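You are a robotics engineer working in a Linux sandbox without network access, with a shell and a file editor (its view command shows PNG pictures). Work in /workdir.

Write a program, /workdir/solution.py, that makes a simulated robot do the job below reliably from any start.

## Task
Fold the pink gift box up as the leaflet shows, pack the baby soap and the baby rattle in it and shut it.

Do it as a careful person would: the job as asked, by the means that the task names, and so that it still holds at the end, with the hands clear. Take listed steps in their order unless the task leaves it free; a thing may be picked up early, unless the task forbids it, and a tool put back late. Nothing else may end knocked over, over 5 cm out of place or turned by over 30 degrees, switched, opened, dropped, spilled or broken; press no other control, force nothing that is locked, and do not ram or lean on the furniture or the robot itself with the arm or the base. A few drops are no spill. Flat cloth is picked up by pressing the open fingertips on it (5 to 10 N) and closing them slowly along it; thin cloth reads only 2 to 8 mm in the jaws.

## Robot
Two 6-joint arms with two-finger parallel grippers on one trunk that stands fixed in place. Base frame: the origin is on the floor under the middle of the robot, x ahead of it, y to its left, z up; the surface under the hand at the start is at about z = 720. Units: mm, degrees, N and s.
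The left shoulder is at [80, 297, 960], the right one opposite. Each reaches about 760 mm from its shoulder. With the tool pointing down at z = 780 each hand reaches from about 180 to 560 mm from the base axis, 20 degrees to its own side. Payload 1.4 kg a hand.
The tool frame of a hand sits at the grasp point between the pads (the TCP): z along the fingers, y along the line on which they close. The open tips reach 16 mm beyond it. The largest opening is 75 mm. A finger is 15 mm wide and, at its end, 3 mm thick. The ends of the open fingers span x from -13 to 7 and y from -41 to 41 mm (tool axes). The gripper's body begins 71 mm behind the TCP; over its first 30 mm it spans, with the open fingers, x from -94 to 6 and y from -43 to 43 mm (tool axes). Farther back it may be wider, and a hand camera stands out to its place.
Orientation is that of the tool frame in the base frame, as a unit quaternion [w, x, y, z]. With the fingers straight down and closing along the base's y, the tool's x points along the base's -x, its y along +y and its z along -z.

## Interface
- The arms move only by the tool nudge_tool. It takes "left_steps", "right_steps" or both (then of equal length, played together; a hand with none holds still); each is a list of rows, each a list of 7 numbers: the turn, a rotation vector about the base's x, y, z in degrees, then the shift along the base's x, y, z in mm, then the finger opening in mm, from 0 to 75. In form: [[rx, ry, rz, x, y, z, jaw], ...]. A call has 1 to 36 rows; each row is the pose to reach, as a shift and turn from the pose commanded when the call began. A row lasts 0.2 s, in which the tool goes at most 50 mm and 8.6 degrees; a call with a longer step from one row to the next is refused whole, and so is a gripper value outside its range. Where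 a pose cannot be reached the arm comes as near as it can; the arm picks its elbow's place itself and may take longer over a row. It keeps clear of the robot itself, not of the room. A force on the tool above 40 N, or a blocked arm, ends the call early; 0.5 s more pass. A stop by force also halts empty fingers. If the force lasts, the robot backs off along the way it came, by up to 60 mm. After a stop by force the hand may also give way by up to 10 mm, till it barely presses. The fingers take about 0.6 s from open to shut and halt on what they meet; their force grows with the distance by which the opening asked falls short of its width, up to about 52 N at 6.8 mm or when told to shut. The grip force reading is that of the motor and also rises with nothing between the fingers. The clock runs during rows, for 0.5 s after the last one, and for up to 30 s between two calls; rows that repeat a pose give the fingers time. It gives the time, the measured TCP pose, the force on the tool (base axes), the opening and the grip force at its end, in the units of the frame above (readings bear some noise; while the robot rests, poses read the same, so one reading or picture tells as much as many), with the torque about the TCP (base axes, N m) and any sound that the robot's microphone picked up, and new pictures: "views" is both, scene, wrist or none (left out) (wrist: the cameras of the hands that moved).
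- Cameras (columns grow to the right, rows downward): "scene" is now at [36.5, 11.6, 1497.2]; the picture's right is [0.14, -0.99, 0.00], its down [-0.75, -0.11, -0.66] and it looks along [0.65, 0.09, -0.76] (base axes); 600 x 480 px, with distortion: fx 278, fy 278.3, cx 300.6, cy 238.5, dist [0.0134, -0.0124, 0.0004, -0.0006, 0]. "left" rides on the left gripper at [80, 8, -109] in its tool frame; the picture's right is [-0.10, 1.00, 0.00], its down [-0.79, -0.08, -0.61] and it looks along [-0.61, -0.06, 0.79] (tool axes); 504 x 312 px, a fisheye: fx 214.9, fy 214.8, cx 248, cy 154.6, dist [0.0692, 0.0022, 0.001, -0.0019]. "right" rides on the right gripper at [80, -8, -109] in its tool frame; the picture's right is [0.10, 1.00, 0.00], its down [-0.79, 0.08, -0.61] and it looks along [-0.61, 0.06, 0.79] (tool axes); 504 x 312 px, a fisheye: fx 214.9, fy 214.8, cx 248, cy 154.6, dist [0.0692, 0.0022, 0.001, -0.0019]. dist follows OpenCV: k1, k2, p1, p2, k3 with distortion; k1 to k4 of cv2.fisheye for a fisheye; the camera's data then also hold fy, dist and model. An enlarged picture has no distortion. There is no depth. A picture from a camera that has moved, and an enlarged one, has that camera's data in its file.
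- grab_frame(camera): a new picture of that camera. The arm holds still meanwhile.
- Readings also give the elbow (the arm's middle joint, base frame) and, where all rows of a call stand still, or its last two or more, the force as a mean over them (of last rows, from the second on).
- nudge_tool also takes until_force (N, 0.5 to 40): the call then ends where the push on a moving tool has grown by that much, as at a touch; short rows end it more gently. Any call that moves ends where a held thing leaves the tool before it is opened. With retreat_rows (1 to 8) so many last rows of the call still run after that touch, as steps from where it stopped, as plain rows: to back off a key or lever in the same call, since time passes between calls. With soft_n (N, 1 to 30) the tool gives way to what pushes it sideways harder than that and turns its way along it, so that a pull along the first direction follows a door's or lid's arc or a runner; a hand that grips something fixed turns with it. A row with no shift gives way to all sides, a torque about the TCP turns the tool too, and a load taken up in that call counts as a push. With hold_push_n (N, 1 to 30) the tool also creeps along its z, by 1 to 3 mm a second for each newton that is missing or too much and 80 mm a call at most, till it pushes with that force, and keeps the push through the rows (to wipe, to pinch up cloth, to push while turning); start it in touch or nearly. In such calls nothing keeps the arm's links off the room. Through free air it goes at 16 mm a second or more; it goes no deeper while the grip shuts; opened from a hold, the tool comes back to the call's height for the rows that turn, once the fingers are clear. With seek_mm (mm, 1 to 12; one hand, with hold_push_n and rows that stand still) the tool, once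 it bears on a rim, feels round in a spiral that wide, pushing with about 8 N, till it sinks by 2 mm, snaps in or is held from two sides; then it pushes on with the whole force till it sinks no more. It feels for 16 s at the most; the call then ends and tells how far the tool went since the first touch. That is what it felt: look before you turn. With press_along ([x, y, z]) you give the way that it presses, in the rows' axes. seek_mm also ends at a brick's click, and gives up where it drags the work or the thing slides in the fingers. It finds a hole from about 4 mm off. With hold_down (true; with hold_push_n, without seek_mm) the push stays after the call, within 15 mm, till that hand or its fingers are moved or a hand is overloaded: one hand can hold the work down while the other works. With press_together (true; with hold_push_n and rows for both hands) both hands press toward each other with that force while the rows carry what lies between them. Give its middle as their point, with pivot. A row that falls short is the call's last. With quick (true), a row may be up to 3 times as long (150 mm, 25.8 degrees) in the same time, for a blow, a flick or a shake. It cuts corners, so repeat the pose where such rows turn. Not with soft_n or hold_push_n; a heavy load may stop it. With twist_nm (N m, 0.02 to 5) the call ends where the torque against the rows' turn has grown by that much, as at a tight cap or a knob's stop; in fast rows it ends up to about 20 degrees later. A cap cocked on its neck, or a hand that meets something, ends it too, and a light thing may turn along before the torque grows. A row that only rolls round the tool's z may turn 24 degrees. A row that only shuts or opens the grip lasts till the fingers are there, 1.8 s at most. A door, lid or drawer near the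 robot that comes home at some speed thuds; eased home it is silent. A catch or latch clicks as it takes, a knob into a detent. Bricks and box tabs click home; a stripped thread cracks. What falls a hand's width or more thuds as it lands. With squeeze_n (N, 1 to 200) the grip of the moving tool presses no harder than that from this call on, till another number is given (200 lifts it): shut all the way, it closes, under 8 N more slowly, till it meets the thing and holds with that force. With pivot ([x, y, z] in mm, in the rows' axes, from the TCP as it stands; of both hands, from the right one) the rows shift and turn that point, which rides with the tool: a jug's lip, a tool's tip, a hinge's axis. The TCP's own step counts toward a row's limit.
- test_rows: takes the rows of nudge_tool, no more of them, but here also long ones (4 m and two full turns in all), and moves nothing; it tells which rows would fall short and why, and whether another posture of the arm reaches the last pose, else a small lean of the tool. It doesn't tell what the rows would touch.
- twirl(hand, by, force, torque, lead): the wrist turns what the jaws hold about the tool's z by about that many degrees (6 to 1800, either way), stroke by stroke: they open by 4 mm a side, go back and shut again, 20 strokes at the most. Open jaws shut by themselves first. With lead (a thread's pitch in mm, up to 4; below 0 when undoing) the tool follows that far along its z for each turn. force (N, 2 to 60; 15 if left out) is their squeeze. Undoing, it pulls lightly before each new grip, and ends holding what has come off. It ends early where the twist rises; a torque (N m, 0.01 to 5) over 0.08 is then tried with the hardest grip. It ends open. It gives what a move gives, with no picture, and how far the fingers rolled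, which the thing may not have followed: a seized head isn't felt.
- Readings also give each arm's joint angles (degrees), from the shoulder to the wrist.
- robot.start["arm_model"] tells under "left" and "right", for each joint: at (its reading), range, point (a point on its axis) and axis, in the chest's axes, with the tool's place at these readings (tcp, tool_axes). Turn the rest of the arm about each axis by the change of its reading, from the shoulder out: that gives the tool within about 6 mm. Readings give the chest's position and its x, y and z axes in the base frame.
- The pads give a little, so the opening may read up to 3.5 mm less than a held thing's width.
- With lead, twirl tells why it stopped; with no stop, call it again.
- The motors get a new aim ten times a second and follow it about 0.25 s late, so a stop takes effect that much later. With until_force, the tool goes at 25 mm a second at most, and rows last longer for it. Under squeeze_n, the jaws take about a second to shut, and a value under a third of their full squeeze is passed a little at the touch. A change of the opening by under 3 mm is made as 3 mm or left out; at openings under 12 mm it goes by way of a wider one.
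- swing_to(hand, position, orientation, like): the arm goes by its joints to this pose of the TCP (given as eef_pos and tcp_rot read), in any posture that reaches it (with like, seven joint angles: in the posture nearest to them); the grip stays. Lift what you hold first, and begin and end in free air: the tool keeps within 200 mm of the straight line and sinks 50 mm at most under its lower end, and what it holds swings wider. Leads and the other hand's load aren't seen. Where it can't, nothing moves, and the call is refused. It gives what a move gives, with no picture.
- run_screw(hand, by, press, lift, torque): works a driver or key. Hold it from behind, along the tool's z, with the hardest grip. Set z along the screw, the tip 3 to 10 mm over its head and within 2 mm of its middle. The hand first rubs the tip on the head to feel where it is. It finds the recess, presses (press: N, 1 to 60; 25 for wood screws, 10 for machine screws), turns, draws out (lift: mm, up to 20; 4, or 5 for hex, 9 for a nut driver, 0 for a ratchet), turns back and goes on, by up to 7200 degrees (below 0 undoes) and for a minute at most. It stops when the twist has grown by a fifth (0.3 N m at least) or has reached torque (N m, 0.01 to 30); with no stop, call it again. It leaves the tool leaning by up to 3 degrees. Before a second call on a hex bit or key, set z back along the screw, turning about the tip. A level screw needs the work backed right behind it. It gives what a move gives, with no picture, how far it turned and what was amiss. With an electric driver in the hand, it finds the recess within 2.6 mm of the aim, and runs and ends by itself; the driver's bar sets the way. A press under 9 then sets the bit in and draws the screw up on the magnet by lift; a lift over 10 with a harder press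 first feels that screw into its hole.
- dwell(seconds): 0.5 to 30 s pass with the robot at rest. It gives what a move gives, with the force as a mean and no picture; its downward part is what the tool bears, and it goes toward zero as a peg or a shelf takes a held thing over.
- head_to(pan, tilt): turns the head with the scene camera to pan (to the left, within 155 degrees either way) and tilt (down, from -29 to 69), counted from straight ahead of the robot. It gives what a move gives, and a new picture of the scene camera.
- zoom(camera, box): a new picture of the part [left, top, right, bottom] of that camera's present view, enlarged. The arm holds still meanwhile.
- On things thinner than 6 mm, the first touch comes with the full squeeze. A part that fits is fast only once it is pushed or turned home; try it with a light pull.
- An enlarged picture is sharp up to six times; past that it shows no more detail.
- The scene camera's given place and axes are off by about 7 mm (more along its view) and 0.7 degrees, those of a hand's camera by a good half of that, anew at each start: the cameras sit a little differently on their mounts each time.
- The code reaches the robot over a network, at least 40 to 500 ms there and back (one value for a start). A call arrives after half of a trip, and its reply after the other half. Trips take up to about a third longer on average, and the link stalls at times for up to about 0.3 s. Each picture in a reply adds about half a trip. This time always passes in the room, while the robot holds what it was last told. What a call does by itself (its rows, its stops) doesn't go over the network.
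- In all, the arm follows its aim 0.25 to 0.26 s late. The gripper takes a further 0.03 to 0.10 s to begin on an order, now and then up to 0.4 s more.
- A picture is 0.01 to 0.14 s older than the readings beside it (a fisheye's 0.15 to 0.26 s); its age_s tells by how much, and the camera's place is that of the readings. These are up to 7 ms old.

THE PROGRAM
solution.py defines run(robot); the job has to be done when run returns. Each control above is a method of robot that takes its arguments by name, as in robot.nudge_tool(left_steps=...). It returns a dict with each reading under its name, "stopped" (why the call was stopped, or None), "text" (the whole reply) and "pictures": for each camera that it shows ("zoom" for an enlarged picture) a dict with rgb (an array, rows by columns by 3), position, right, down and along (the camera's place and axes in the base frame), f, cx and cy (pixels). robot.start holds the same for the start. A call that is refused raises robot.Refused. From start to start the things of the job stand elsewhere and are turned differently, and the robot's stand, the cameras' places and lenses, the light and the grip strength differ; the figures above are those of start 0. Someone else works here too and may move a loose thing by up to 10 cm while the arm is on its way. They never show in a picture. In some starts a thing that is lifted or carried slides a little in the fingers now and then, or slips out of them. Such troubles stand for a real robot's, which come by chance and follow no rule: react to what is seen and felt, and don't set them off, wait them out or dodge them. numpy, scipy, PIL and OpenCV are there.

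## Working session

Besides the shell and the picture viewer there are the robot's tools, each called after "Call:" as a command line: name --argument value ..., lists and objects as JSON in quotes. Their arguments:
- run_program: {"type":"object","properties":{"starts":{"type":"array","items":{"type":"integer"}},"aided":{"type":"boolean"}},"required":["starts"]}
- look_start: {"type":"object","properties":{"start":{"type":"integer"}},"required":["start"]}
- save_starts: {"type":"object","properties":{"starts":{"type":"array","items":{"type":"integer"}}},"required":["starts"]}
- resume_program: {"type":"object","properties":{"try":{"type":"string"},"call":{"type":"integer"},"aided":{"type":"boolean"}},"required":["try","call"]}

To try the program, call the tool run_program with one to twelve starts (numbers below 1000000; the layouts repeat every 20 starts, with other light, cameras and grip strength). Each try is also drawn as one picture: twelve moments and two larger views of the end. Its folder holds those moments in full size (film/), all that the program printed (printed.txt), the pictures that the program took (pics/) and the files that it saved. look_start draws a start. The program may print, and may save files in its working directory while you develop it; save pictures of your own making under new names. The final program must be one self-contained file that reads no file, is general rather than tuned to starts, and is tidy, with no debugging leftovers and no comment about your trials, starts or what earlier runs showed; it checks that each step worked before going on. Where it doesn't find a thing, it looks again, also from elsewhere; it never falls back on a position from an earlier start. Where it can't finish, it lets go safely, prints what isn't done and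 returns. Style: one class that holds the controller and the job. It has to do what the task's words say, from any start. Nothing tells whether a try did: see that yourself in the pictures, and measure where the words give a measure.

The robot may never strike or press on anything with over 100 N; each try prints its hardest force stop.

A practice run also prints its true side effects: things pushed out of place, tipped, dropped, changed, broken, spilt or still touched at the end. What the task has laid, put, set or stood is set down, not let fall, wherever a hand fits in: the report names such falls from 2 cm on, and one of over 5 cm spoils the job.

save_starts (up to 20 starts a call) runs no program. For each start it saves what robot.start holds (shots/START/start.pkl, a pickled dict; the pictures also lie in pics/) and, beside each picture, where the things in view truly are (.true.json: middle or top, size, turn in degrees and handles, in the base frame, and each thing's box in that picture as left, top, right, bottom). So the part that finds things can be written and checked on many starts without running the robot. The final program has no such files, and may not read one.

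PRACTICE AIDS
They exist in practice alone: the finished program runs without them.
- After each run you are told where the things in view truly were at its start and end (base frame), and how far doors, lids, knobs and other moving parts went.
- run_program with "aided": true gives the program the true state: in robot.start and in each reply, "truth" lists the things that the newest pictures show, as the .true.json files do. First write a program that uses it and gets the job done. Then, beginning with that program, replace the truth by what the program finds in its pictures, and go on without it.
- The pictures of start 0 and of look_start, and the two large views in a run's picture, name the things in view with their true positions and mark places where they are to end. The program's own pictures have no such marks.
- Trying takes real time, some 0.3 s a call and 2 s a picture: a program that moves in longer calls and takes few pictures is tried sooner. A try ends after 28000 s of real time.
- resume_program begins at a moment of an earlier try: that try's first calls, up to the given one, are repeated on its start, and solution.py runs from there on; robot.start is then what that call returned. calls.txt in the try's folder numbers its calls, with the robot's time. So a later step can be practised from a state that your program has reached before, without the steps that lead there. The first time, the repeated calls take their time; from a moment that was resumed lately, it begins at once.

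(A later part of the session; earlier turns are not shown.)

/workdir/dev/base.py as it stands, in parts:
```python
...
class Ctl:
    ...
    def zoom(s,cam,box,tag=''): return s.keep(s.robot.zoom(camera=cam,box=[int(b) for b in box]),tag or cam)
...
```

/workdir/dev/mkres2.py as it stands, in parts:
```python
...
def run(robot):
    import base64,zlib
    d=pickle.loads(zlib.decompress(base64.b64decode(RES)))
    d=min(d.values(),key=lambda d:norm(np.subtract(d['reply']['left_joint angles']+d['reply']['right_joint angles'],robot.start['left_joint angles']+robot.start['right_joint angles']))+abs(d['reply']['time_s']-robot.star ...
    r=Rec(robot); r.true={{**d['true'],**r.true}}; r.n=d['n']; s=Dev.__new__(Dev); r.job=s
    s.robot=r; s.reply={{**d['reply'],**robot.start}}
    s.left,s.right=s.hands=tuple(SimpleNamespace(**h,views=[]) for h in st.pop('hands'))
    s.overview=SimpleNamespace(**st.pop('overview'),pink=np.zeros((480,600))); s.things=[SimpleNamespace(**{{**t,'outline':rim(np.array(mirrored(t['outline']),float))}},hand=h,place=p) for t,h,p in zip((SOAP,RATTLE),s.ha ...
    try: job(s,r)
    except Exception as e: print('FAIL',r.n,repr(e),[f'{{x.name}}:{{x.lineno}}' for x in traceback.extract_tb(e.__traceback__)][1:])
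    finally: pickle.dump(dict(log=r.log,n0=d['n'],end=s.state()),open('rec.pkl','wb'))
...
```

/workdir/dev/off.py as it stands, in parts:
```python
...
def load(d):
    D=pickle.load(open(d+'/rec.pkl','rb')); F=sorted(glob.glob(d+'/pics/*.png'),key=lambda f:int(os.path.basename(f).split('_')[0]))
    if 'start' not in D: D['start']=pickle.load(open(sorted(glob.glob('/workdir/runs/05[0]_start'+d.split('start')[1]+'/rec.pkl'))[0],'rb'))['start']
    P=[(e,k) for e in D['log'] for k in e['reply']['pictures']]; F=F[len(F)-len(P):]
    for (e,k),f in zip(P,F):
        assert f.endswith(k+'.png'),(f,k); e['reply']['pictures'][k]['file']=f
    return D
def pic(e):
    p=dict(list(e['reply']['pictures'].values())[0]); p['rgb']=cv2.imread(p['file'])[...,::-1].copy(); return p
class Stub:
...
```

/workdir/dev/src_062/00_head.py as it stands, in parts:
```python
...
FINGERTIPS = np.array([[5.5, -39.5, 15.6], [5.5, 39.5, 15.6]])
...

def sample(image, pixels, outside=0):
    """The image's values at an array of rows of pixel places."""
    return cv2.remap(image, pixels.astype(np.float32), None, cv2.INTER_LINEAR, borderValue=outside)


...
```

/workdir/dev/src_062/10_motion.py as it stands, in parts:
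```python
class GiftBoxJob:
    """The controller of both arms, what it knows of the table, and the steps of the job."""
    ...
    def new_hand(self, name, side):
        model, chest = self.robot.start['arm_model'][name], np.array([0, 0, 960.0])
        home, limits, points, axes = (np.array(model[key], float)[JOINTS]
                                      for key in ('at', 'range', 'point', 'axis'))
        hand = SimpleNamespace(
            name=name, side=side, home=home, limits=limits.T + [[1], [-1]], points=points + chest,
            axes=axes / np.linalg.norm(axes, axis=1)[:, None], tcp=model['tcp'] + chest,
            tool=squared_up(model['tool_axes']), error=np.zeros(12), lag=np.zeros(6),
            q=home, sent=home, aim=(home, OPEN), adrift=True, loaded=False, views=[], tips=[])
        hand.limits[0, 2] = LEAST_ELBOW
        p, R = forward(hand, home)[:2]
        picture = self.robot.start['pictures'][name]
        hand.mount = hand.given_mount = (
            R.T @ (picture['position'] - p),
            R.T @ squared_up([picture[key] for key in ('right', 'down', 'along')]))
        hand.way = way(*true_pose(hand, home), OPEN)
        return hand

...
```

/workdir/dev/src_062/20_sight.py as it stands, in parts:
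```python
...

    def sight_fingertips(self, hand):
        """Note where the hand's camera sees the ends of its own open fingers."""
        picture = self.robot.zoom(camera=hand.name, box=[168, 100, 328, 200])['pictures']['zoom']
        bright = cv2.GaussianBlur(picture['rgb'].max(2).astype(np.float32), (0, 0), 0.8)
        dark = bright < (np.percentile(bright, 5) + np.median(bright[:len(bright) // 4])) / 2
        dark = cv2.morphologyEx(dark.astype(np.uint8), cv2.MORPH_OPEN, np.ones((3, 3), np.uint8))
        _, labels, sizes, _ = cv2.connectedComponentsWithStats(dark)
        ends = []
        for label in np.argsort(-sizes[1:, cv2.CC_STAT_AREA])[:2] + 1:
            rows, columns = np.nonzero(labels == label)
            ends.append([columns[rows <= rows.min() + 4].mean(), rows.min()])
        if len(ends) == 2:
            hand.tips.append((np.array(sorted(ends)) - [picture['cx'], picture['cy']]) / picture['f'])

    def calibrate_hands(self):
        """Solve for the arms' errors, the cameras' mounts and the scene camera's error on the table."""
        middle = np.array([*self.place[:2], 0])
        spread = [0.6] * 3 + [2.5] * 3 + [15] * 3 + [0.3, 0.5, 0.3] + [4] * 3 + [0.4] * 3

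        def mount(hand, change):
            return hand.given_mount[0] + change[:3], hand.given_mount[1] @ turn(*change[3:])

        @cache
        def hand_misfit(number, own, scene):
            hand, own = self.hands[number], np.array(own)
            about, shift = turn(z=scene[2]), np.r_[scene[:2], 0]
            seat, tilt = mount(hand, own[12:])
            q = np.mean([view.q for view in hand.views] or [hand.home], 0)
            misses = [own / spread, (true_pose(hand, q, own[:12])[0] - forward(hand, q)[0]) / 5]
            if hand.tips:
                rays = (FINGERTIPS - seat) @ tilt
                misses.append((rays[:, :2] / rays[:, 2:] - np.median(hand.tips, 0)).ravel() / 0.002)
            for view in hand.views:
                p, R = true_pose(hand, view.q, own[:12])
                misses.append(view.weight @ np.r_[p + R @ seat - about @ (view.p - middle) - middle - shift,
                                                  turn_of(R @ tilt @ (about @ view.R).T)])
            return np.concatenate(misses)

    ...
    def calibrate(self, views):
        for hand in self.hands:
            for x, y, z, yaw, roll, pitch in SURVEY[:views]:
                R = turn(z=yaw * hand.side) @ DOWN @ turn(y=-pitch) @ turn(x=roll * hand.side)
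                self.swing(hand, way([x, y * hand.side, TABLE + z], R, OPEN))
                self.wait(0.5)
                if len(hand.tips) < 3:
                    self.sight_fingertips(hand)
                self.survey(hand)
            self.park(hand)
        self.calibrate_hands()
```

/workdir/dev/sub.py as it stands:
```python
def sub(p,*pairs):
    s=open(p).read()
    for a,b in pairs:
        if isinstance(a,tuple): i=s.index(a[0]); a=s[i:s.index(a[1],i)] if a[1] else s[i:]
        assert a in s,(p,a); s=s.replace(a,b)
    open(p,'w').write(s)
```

View /tmp/o.png

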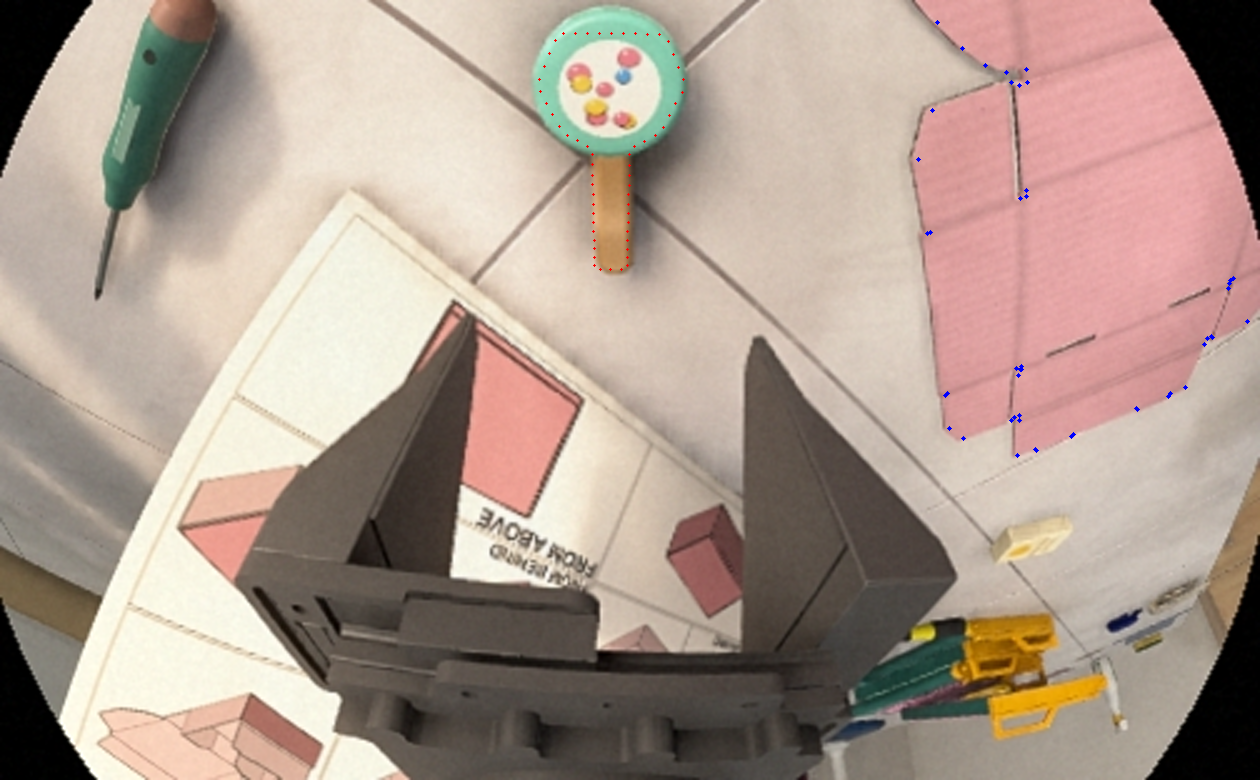

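```bash
cd /workdir; cat > dev/t51.py <<'EOF'
from off import *
import glob
for d in sorted(glob.glob('/workdir/runs/059_*')+glob.glob('/workdir/runs/062_*')):
    D=pickle.load(open(d+'/rec.pkl','rb')); L=D['log']
    i=next(k for k,e in enumerate(L) if 'locate' in e['where']); st=L[i]['state']; en=D['end']
    o=d[-11:]
    for k in (0,1):
        h=st['hands'][k]; e=en['hands'][k]
        o+=f" | {np.round(h['mount'][0]-h['given_mount'][0]).astype(int)} {np.round(e['mount'][0]-e['given_mount'][0]).astype(int)}"
        if 'tips' in h: o+=' sd %.3f'%np.ptp(h['tips'],axis=0).max()
    print(o,'head',np.round(st['head_shift']).astype(int),np.round(st['place'][:2]-L[i]['true']['place'][:2]).astype(int))
D=load('/workdir/runs/062_start56'); print([np.round(h.get('tips',0),3).tolist() for h in D['end']['hands']])
F=[f'/workdir/runs/062_start56/pics/{n}.png' for n in '013_zoom 018_zoom 023_zoom 033_zoom 038_zoom 043_zoom 014_left 019_left 024_left 028_left 034_right 039_right 044_right 048_right 009_zoom'.split()]
ims=[cv2.resize(cv2.imread(f),(400,250)) for f in F]
cv2.imwrite('/tmp/o.png',np.vstack([np.hstack(ims[k:k+3]) for k in range(0,15,3)]))
EOF
cd dev; python3 t51.py
```

```text
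059_start20 | [-3 -1  6] [-3 -1  6] sd 0.001 | [-5  1  6] [-5  1  6] sd 0.261 head [-4  0 -2] [ 1 -2]
059_start22 | [-1  4 -4] [ 0  4 -4] sd 0.531 | [ 2 -2  6] [ 3 -2  7] sd 0.344 head [-2  1  1] [1 4]
059_start23 | [-6  2  2] [-7  2  2] sd 0.456 | [-4  4  3] [-4  4  4] sd 0.297 head [-4  6  7] [-1  0]
059_start25 | [-2  3 -1] [-1  2  0] sd 0.527 | [-2 -5  5] [-2 -5  5] sd 0.323 head [-3 -1  3] [-1  0]
059_start26 | [ 1 -1  1] [ 1 -2  2] sd 0.002 | [ 1 -1 -5] [ 0 -1 -5] sd 0.300 head [-5  0  1] [-2 -1]
059_start27 | [ 3  0 -4] [ 3  0 -4] sd 0.217 | [ 4 -1  1] [4 0 2] sd 0.342 head [-10  -6  -3] [-2  0]
059_start28 | [-3  0 -3] [-2  0 -2] sd 0.002 | [ 2 -2 -4] [ 2 -2 -4] sd 0.319 head [ 6 -9 -2] [ 1 -1]
059_start30 | [-1  2  3] [-1  2  4] sd 0.000 | [-1  1 -4] [-1  1 -4] sd 0.302 head [  8  -5 -11] [-3 -1]
059_start32 | [ 6 -3 -1] [ 7 -3  0] sd 0.413 | [ 7 -2  2] [ 7 -2  2] sd 0.555 head [-17  -3   4] [ 0 -1]
059_start35 | [-3  0 -3] [-3  0 -3] sd 0.538 | [-2 -3 -3] [-2 -3 -3] sd 0.273 head [-11  -5   0] [-1 -1]
059_start36 | [ 3  1 -6] [ 3  1 -6] sd 0.521 | [-3  3 -1] [-2  2  0] sd 0.517 head [ 1 -7 -3] [-2 -3]
059_start38 | [-2 -2  3] [-2 -2  4] sd 0.547 | [ 0 -1  3] [ 1 -1  4] sd 0.334 head [-4 -5 -2] [1 0]
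062_start41 | [ 0 -3 -4] [ 0 -4 -4] sd 0.000 | [ 0 -1 -1] [ 0 -1 -1] sd 0.278 head [ 0 -5 -4] [1 1]
062_start43 | [-1  1  2] [-1  0  2] sd 0.002 | [ 1 -3 -2] [ 2 -2 -2] sd 0.302 head [-1 -1 -5] [-2  0]
062_start44 | [ 5 -2  0] [ 5 -2  1] sd 0.381 | [ 0  0 -1] [ 0 -1 -1] sd 0.312 head [-10  10   2] [-2  0]
062_start47 | [1 7 1] [0 7 1] sd 0.167 | [5 0 4] [5 0 4] sd 0.355 head [ -3  -1 -11] [-1  0]
062_start49 | [ 1 -1  4] [ 1 -1  4] sd 0.264 | [-3  5  1] [-3  5  1] sd 0.302 head [ -1   5 -15] [-2  1]
062_start51 | [-5 -1  4] [-5 -1  5] sd 0.568 | [ 4  1 -5] [ 5  1 -4] sd 0.547 head [11  4 -4] [-1 -1]
062_start53 | [-4  1  0] [-4  1  0] sd 0.005 | [-4  0  5] [-4  1  5] sd 0.155 head [  3   6 -16] [1 0]
062_start54 | [-3  0  5] [-3 -1  5] sd 0.371 | [0 4 2] [2 3 2] sd 0.250 head [-5 -6  7] [3 0]
062_start55 | [ 0  2 -4] [ 2  1 -3] sd 0.527 | [ 2 -2 -1] [ 2 -2 -1] sd 0.306 head [  1  -4 -10] [-2 -1]
062_start56 | [  7  -1 -10] [  7  -1 -10] sd 0.238 | [-16   1  22] [-16   1  22] sd 0.320 head [-1 -8 -8] [5 3]
062_start57 | [-8  5  8] [-8  4  8] sd 0.390 | [ 0 -1 -1] [ 1 -3  0] sd 0.323 head [-15   3   1] [ 0 -3]
062_start58 | [-6  0  6] [-7  0  6] sd 0.571 | [3 5 1] [4 4 1] sd 0.330 head [ 1  0 -6] [1 0]
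[[[[-0.232, -0.09], [0.276, -0.132]], [[0.0, -0.3], [0.276, -0.132]], [[-0.231, -0.09], [0.038, -0.164]]], [[[-0.388, -0.176], [0.265, -0.096]], [[-0.287, -0.142], [0.385, -0.135]], [[-0.288, -0.142], [0.385, -0.417]]]]
```

View /tmp/o.png

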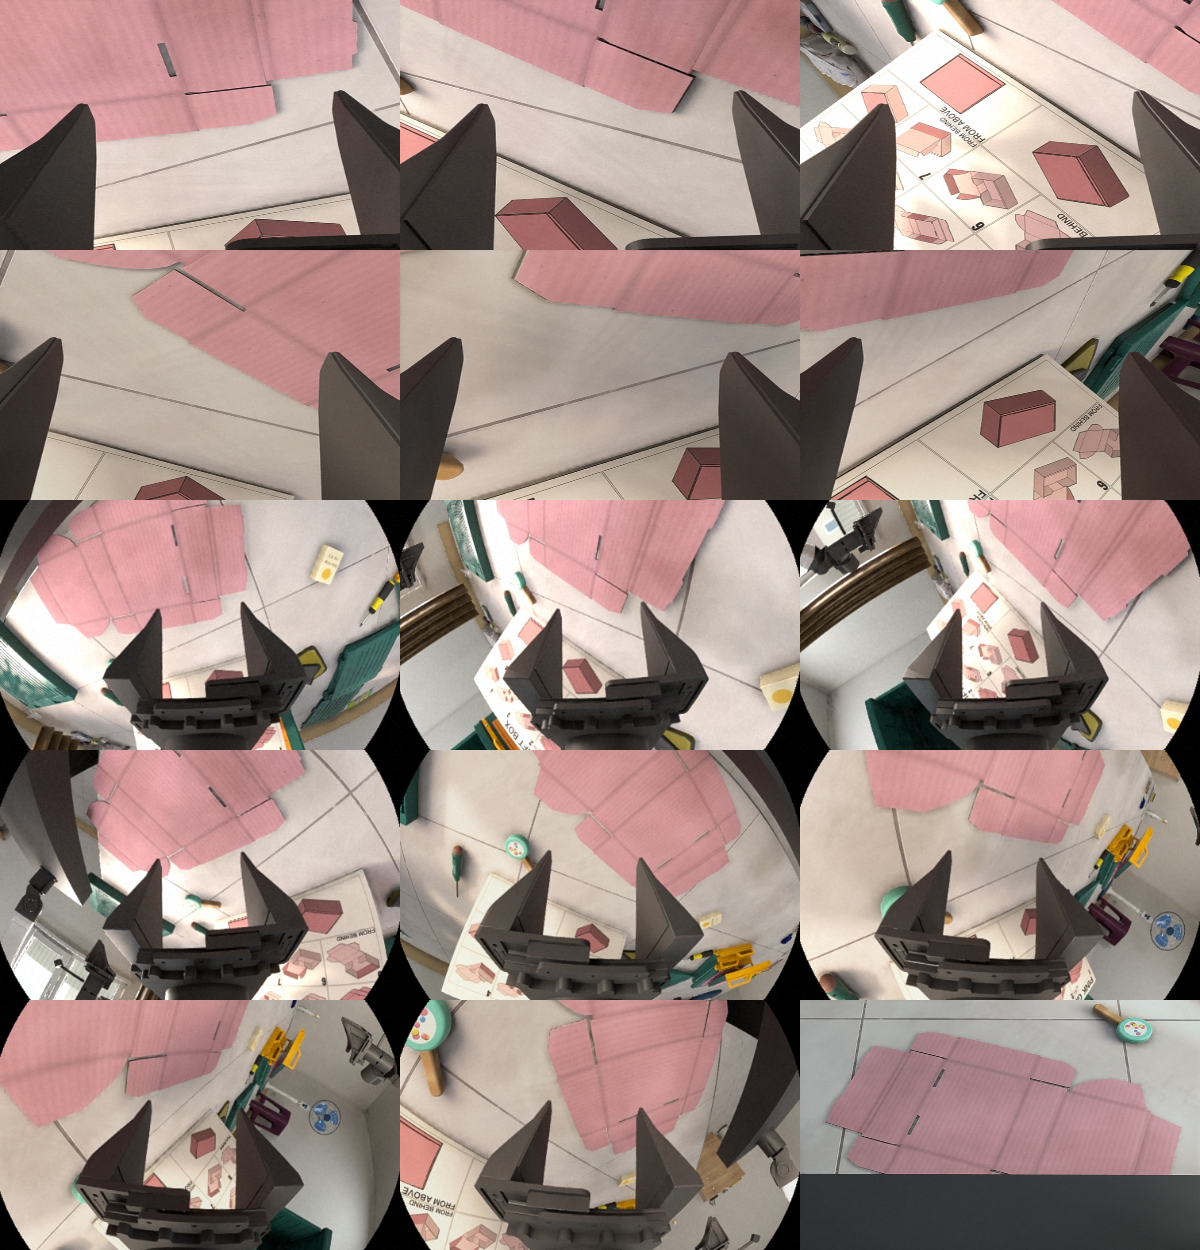

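```bash
cd /workdir; cat > dev/ed1.py <<'EOF'
from sub import sub
sub('/workdir/src/20_sight.py',
 (("    def sight_fingertips(self, hand):","    def calibrate_hands(self):"),'''    def sight_fingertips(self, hand):
        """Note where the hand's camera sees the ends of its own open fingers, which stay dark in all pictures."""
        picture = self.robot.zoom(camera=hand.name, box=[168, 100, 328, 200])['pictures']['zoom']
        bright = cv2.GaussianBlur(picture['rgb'].max(2).astype(np.float32), (0, 0), 0.8)
        hand.glimpses.append(np.minimum(bright / np.percentile(bright, 70), 1))
        bright, middle, ends = np.max(hand.glimpses, 0), np.array([picture['cx'], picture['cy']]), []
        for expected in tips_in_view(*hand.given_mount):
            (left, top), (right, bottom) = (np.maximum(middle + picture['f'] * (expected + reach), 0).astype(int)
                                            for reach in (-0.09, 0.11))
            window = bright[top:bottom, left:right]
            dark = (window < np.percentile(window, (3, 70)).mean()).astype(np.uint8)
            _, labels, sizes, _ = cv2.connectedComponentsWithStats(cv2.morphologyEx(dark, cv2.MORPH_OPEN, np.ones((3, 3))))
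            rows, columns = np.nonzero(labels == np.r_[0, sizes[1:, cv2.CC_STAT_AREA]].argmax())
            if rows.min() > 0:
                ends.append([left + columns[rows <= rows.min() + 4].mean(), top + rows.min()])
        hand.tips = (np.array(ends) - middle) / picture['f'] if len(ends) == 2 else None

'''),
 ('''            if hand.tips:
                rays = (FINGERTIPS - seat) @ tilt
                misses.append((rays[:, :2] / rays[:, 2:] - np.median(hand.tips, 0)).ravel() / 0.002)
''','''            if hand.tips is not None:
                misses.append((tips_in_view(seat, tilt) - hand.tips).ravel() / 0.002)
'''),
 ("                if len(hand.tips) < 3:\n","                if len(hand.glimpses) < 5:\n"))
sub('/workdir/src/10_motion.py',("views=[], tips=[])","views=[], glimpses=[], tips=None)"))
sub('/workdir/src/00_head.py',("def sample(image","def tips_in_view(seat, tilt):\n    \"\"\"Where a camera at this place on the tool sees the open fingers' ends, at a focal length of 1.\"\"\"\n    rays = (FINGERTIPS - seat) @ tilt\n    return rays[:, :2] / rays[:, 2:]\n\n\ndef sample(image"))
EOF
cd dev; python3 ed1.py; cat rec.py | head -60; cat > t52.py <<'EOF'
from off import *
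for d in sorted(glob.glob('/workdir/runs/059_*')+glob.glob('/workdir/runs/062_*')+glob.glob('/workdir/runs/050_*')):
    D=load(d); L=D['log']; s=GiftBoxJob(Stub(D['start'])); o=d[-11:]
    for k,h in enumerate(s.hands):
        Z=[e for e in L if 'sight_fingertips' in e['where'] and e['kw']['camera']==h.name]; seq=[]
        for e in Z:
            s.robot.zoom=lambda **kw:{'pictures':{'zoom':pic(e)}}; s.sight_fingertips(h); seq.append(h.tips)
        old=np.median(D['end']['hands'][k]['tips'],0)
        o+=' | '+' '.join('None' if t is None else '%3d'%round(1000*abs(t-old).max()) for t in seq)+f' {np.round(1000*(seq[-1]-old)).astype(int).ravel()} exp {round(1000*abs(seq[-1]-tips_in_view(*h.given_mount)).max())}'
    print(o)
EOF
python3 t52.py
```

```text
import pickle, copy, traceback
np.set_printoptions(precision=1, suppress=True, linewidth=170)
TN={'inner wall':'inner','wall top':'top','front wall':'front','right front ear':'right front ear','left front ear':'left front ear','right side':'right side','left side':'left side','back wall':'back','right back ear':'right back ear','left back ear':'left back ear','lid':'lid','right lid wing':'right wing','left lid wing':'left wing','lid flap':'flap'}
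class Rec:
    def __init__(s,robot): s._r=robot; s.start=robot.start; s.Refused=robot.Refused; s.log=[]; s.true={}; s.job=None; s.note(robot.start); s.n=0
    def note(s,r):
        for t in r.get('truth') or []:
            if t['name']=='pink gift box': s.true['place']=np.array([*t['centre'][:2],t['yaw']]); s.true['tilt']=t['tilt']
            elif t['name'][14:] in TN: s.true[TN[t['name'][14:]]]=t['now']
            elif t['name'].startswith('baby'): s.true[t['name'][5:]]=np.array([*t['centre'],t['yaw'],t['tilt']])
    def __getattr__(s,k):
        def f(**kw):
            before=s.job.state() if s.job else None
            r=getattr(s._r,k)(**kw); s.note(r); s.n+=1
            q={a:b for a,b in r.items() if a not in('pictures','truth')}
            q['pictures']={a:{x:y for x,y in b.items() if x!='rgb'} for a,b in (r.get('pictures') or {}).items()}
            s.log.append(dict(call=k,kw=kw,reply=q,true=dict(s.true),state=before,where=[x.name for x in traceback.extract_stack()[:-1] if x.filename==__FILE__][2:]))
            odd=[l for l in r['text'].split('\n') if l.startswith(('heard','stopped','Stopped')) or 'out of reach' in l]
            if odd or r.get('stopped'): print('NOTE',s.n,r.get('time_s'),(r.get('stopped') or '')[:90],[o[:150] for o in odd])
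            return r
        return f
__FILE__=Rec.note.__code__.co_filename
class Dev(GiftBoxJob):
    def state(s):
        d={k:v for k,v in vars(s).items() if k not in('robot','reply','hands','left','right','overview','things') and not callable(v)}
        d['hands']=[{k:v for k,v in vars(h).items() if k!='views'} for h in s.hands]
        d['places']=[t.place for t in s.things]
        if hasattr(s,'overview'): d['overview']=dict(p=s.overview.p,R=s.overview.R,lens={k:v for k,v in s.overview.lens.items() if k!='rgb'})
        return copy.deepcopy(d)
def run(robot):
    r=Rec(robot); s=Dev(r); r.job=s
    try: job(s,r)
    except BaseException as e: print('FAIL',r.n,repr(e),[f'{x.name}:{x.lineno}' for x in traceback.extract_tb(e.__traceback__)][1:])
    finally: pickle.dump(dict(log=r.log,start={k:v for k,v in robot.start.items()},end=s.state(),views=[h.views for h in s.hands]),open('rec.pkl','wb'))
/050_start1 |  66  11  11 [ 0  0  0 11] exp 45 |   0   0   0 [0 0 0 0] exp 21
050_start11 |   0   0   0 [0 0 0 0] exp 43 |   0   0   0 [0 0 0 0] exp 9
050_start13 |   2   2   2 [0 0 0 2] exp 44 |   0   0   0 [0 0 0 0] exp 32
050_start14 |   0   0   0 [0 0 0 0] exp 36 |  92  92  92 [  0   0 -68  92] exp 42
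050_start16 |   0   0   0 [0 0 0 0] exp 21 |   0   0   0 [0 0 0 0] exp 28
050_start17 |   2   2   2 [0 2 0 0] exp 16 |  94  94  94 [ 0  0  0 94] exp 40
050_start19 | 180 182 183 [  0   0 183  41] exp 34 |   0   0   0 [0 0 0 0] exp 34
/050_start6 |   0   0   0 [0 0 0 0] exp 32 |   0   0   0 [0 0 0 0] exp 42
059_start20 |   0   0   0 [0 0 0 0] exp 16 |   2   2   2 [0 0 0 2] exp 19
059_start22 | 103 103 103 [  0   2   0 103] exp 27 |   0   2   2 [ 0  0  0 -2] exp 38
059_start23 |   2   2   2 [0 0 0 2] exp 42 |   0   0   0 [0 0 0 0] exp 42
059_start25 |  84  84  84 [ 0  0  0 84] exp 4 |   0   0   0 [0 0 0 0] exp 38
059_start26 |   0   2   0 [0 0 0 0] exp 13 |   0   0   0 [0 0 0 0] exp 13
059_start27 |   2   2   2 [ 0  0 -1  2] exp 13 |   0   0   0 [0 0 0 0] exp 32
059_start28 |   2   2   0 [0 0 0 0] exp 29 |   0   0   0 [0 0 0 0] exp 16
059_start30 |   0   0   0 [0 0 0 0] exp 21 |   2   2   2 [ 0 -2  0  0] exp 23
059_start32 |   0   0   0 [0 0 0 0] exp 34 |   2   0   0 [0 0 0 0] exp 50
059_start35 |  84  84  84 [ 0  2  0 84] exp 20 |   0   0   0 [0 0 0 0] exp 21
059_start36 |   2   2   2 [0 0 0 2] exp 22 | 303 303 303 [  0   0   0 303] exp 12
059_start38 |  13   1   1 [0 0 1 0] exp 12 |  16  16  16 [ 0  0  0 16] exp 24
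062_start41 |   0   0   0 [0 0 0 0] exp 28 |   0   0   0 [0 0 0 0] exp 15
062_start43 |   0   0   0 [0 0 0 0] exp 13 |   0   0   0 [0 0 0 0] exp 20
062_start44 |  88   2   2 [0 0 0 2] exp 30 |   0   0   0 [0 0 0 0] exp 4
062_start47 |   2   1   1 [0 0 1 0] exp 56 |   0   0   0 [0 0 0 0] exp 46
062_start49 |   0   0   0 [0 0 0 0] exp 23 |   0   0   0 [0 0 0 0] exp 43
062_start51 |   2   0   2 [ 0 -2  2 -2] exp 22 | 266 266 266 [  0   0   0 266] exp 15
062_start53 |   2   2   2 [0 0 0 2] exp 29 |   2   2   2 [0 0 0 2] exp 13
062_start54 |  40   0   0 [0 0 0 0] exp 16 |  45  45  45 [ 0  0 -7 45] exp 23
062_start55 | 102 102 102 [  0   2   0 102] exp 12 |   0   1   1 [ 0  0 -1  0] exp 12
062_start56 |   1   1   1 [-1  0  0  0] exp 35 | 120 120 120 [   0    0 -120   39] exp 27
062_start57 |   0   0   1 [0 0 1 0] exp 63 | 106 106 106 [  0   0   0 106] exp 25
062_start58 |   0   2   2 [0 0 0 2] exp 32 |   0   0   0 [0 0 0 0] exp 38
```

```bash
cd /workdir; sed -i 's/for reach in (-0.09, 0.11))/for reach in (-0.11, 0.12))/; s/np.percentile(window, (3, 70))/np.percentile(window, (1, 70))/' src/20_sight.py; sed -i "s/if k!='views'} for h in s.hands/if k not in('views','glimpses')} for h in s.hands/" dev/rec.py; sed -i 's/SimpleNamespace(\*\*h,views=\[\])/SimpleNamespace(**h,views=[],glimpses=[])/' dev/mkres2.py; cd dev; python3 t52.py | awk -F'exp' '{print substr($2,1,4), substr($3,1,4)}' | tr '\n' ';'; cd ..; echo; cat > dev/t53.py <<'EOF'
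import pickle,glob,sys,numpy as np
for d in sorted(sum([glob.glob(f'/workdir/runs/{a}*') for a in sys.argv[1:]],[])):
    L=pickle.load(open(d+'/rec.pkl','rb'))['log']; o=[]
    for e in L:
        w=e['where']
        if ('roll_over' in w or 'press_tabs' in w) and e['call']=='nudge_tool':
            t=e['true']; 
            if t.get('front',0)<85 or t['top']+t['inner']<140: continue
            k=('L' if 'left_steps' in e['kw'] else '')+('R' if 'right_steps' in e['kw'] else '')
            k=k.lower() if 'roll_over' in w else k
            o.append(f"{k}{t['top']:.0f}/{t['top']+t['inner']:.0f}"+(f"j{e['reply']['left_opening']:.0f}" if e['reply']['left_finger_force']>20 else '')+('*' if 'click' in str(e['reply'].get('heard')) else ''))
            if '*' in o[-1]: break
    print(d[-11:],' '.join(o))
EOF
python3 dev/t53.py 062
```

```text
 45   21; 43   9; 44   32; 36   42; 21   28; 16   40; 34   32; 32   42; 16   19; 27   38; 42   42; 4 |  38; 13   13; 13   32; 29   16; 21   23; 34   50; 20   21; 22   12; 12   24; 28   15; 13   20; 30   5; 56   46; 23   43; 22   15; 29   13; 16   23; 12   12; 35   27; 63   24; 32   38;
062_start41 l17/146 l18/147 l32/158 lr32/158 l32/158 l57/179j8 l58/179j8 R59/179j8 R59/180j8 R59/180j8 R59/179j8 L59/180j8 L59/178 L59/178 L58/178 L81/180*
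062_start43 l97/142 lr97/142 l97/148 lr97/148 l97/159 lr97/159 l97/159 l85/163j19 l79/180j9 R80/180j9 R80/180j9*
062_start44 l94/143 l96/147 l97/158 lr97/158 l97/158 l91/161j19 l81/167j16 R73/172j13 R74/180j9 R74/180j9 R73/180j9 L74/180j9 L75/180 L76/180 L76/180 L88/180*
062_start47 l88/143 l93/150 l96/158 l96/158 l88/163j18 l78/169j15 R76/170j14 R74/171j14 R71/180j8 R71/180j9 L71/180j9 L73/180 L73/180 L74/180 L86/180*
062_start49 l87/145 l89/147 l95/159 l95/160 l83/164j18 l70/180j9 R71/180j8 R71/180j8 R71/180j8 R71/180j8 L71/180j8 L73/180 L73/180 L73/179 L88/180*
062_start51 l97/142 l97/146 l97/158 lr97/158 l97/158 l92/160j19 l88/163j18 R86/164j17 R85/165j17 R83/165j16 R78/168j15 L76/168j15 L79/166 L79/167 L80/167 L82/166 R82/166 L82/166 L83/166j41 R83/166j41 L83/166 R83/166 R81/167 R81/167 L81/167 L81/167j41 R81/167j41 L81/167 R81/167 R79/168 R79/168 L79/168 L79/168j41 R79/168j41 L79/168 R79/169 R77/170 LR76/170 R78/169 R79/169 l78/150 l80/154 l84/164 l84/164 l69/180j9 l69/180j8 R70/180j8 R70/180j8 R70/180j8 R70/180j8 L70/180j8 L74/179 L74/179 L74/179 L94/180*
062_start53 l96/141 l97/145 l98/157 lr98/157 l98/156 l90/161j19 l84/165j17 R82/166j16 R80/167j16 R79/167j15 R76/169j14 L72/172j13 L73/169 L74/169 L74/169 L78/169 R78/169 L78/169 L78/169j39 R78/169
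062_start54 l96/142 l97/148 l98/158 l98/158 l89/162j19 l81/167j16 R78/168j15 R77/169j15 R76/170j14 R76/180j9 L76/180j9 L76/180 L76/180 L76/180 L81/180*
062_start55 l88/142 l90/146 l97/157 lr97/158 l97/158 lr97/158 l86/164j18 l80/168j16 R74/171j13 R70/178j9 R70/179j9 R71/180j9 L71/180j8 L72/180 L72/180 L72/180 L80/180*
062_start56 
062_start57 l91/143 l94/147 lr94/148 l97/158 l97/158 l89/162j19 l74/171j14 R74/180j9 R74/180j9 R74/180j9 R74/180j9 L74/180j9 L76/180 L76/180 L76/180 L85/180*
062_start58 l94/141 l96/146 l97/157 l97/157 l90/161j19 l81/167j16 R73/171j13 R72/172j13 R71/180j9 R72/180j9 L72/180j9 L74/180 L74/180 L75/180 L88/180*
```

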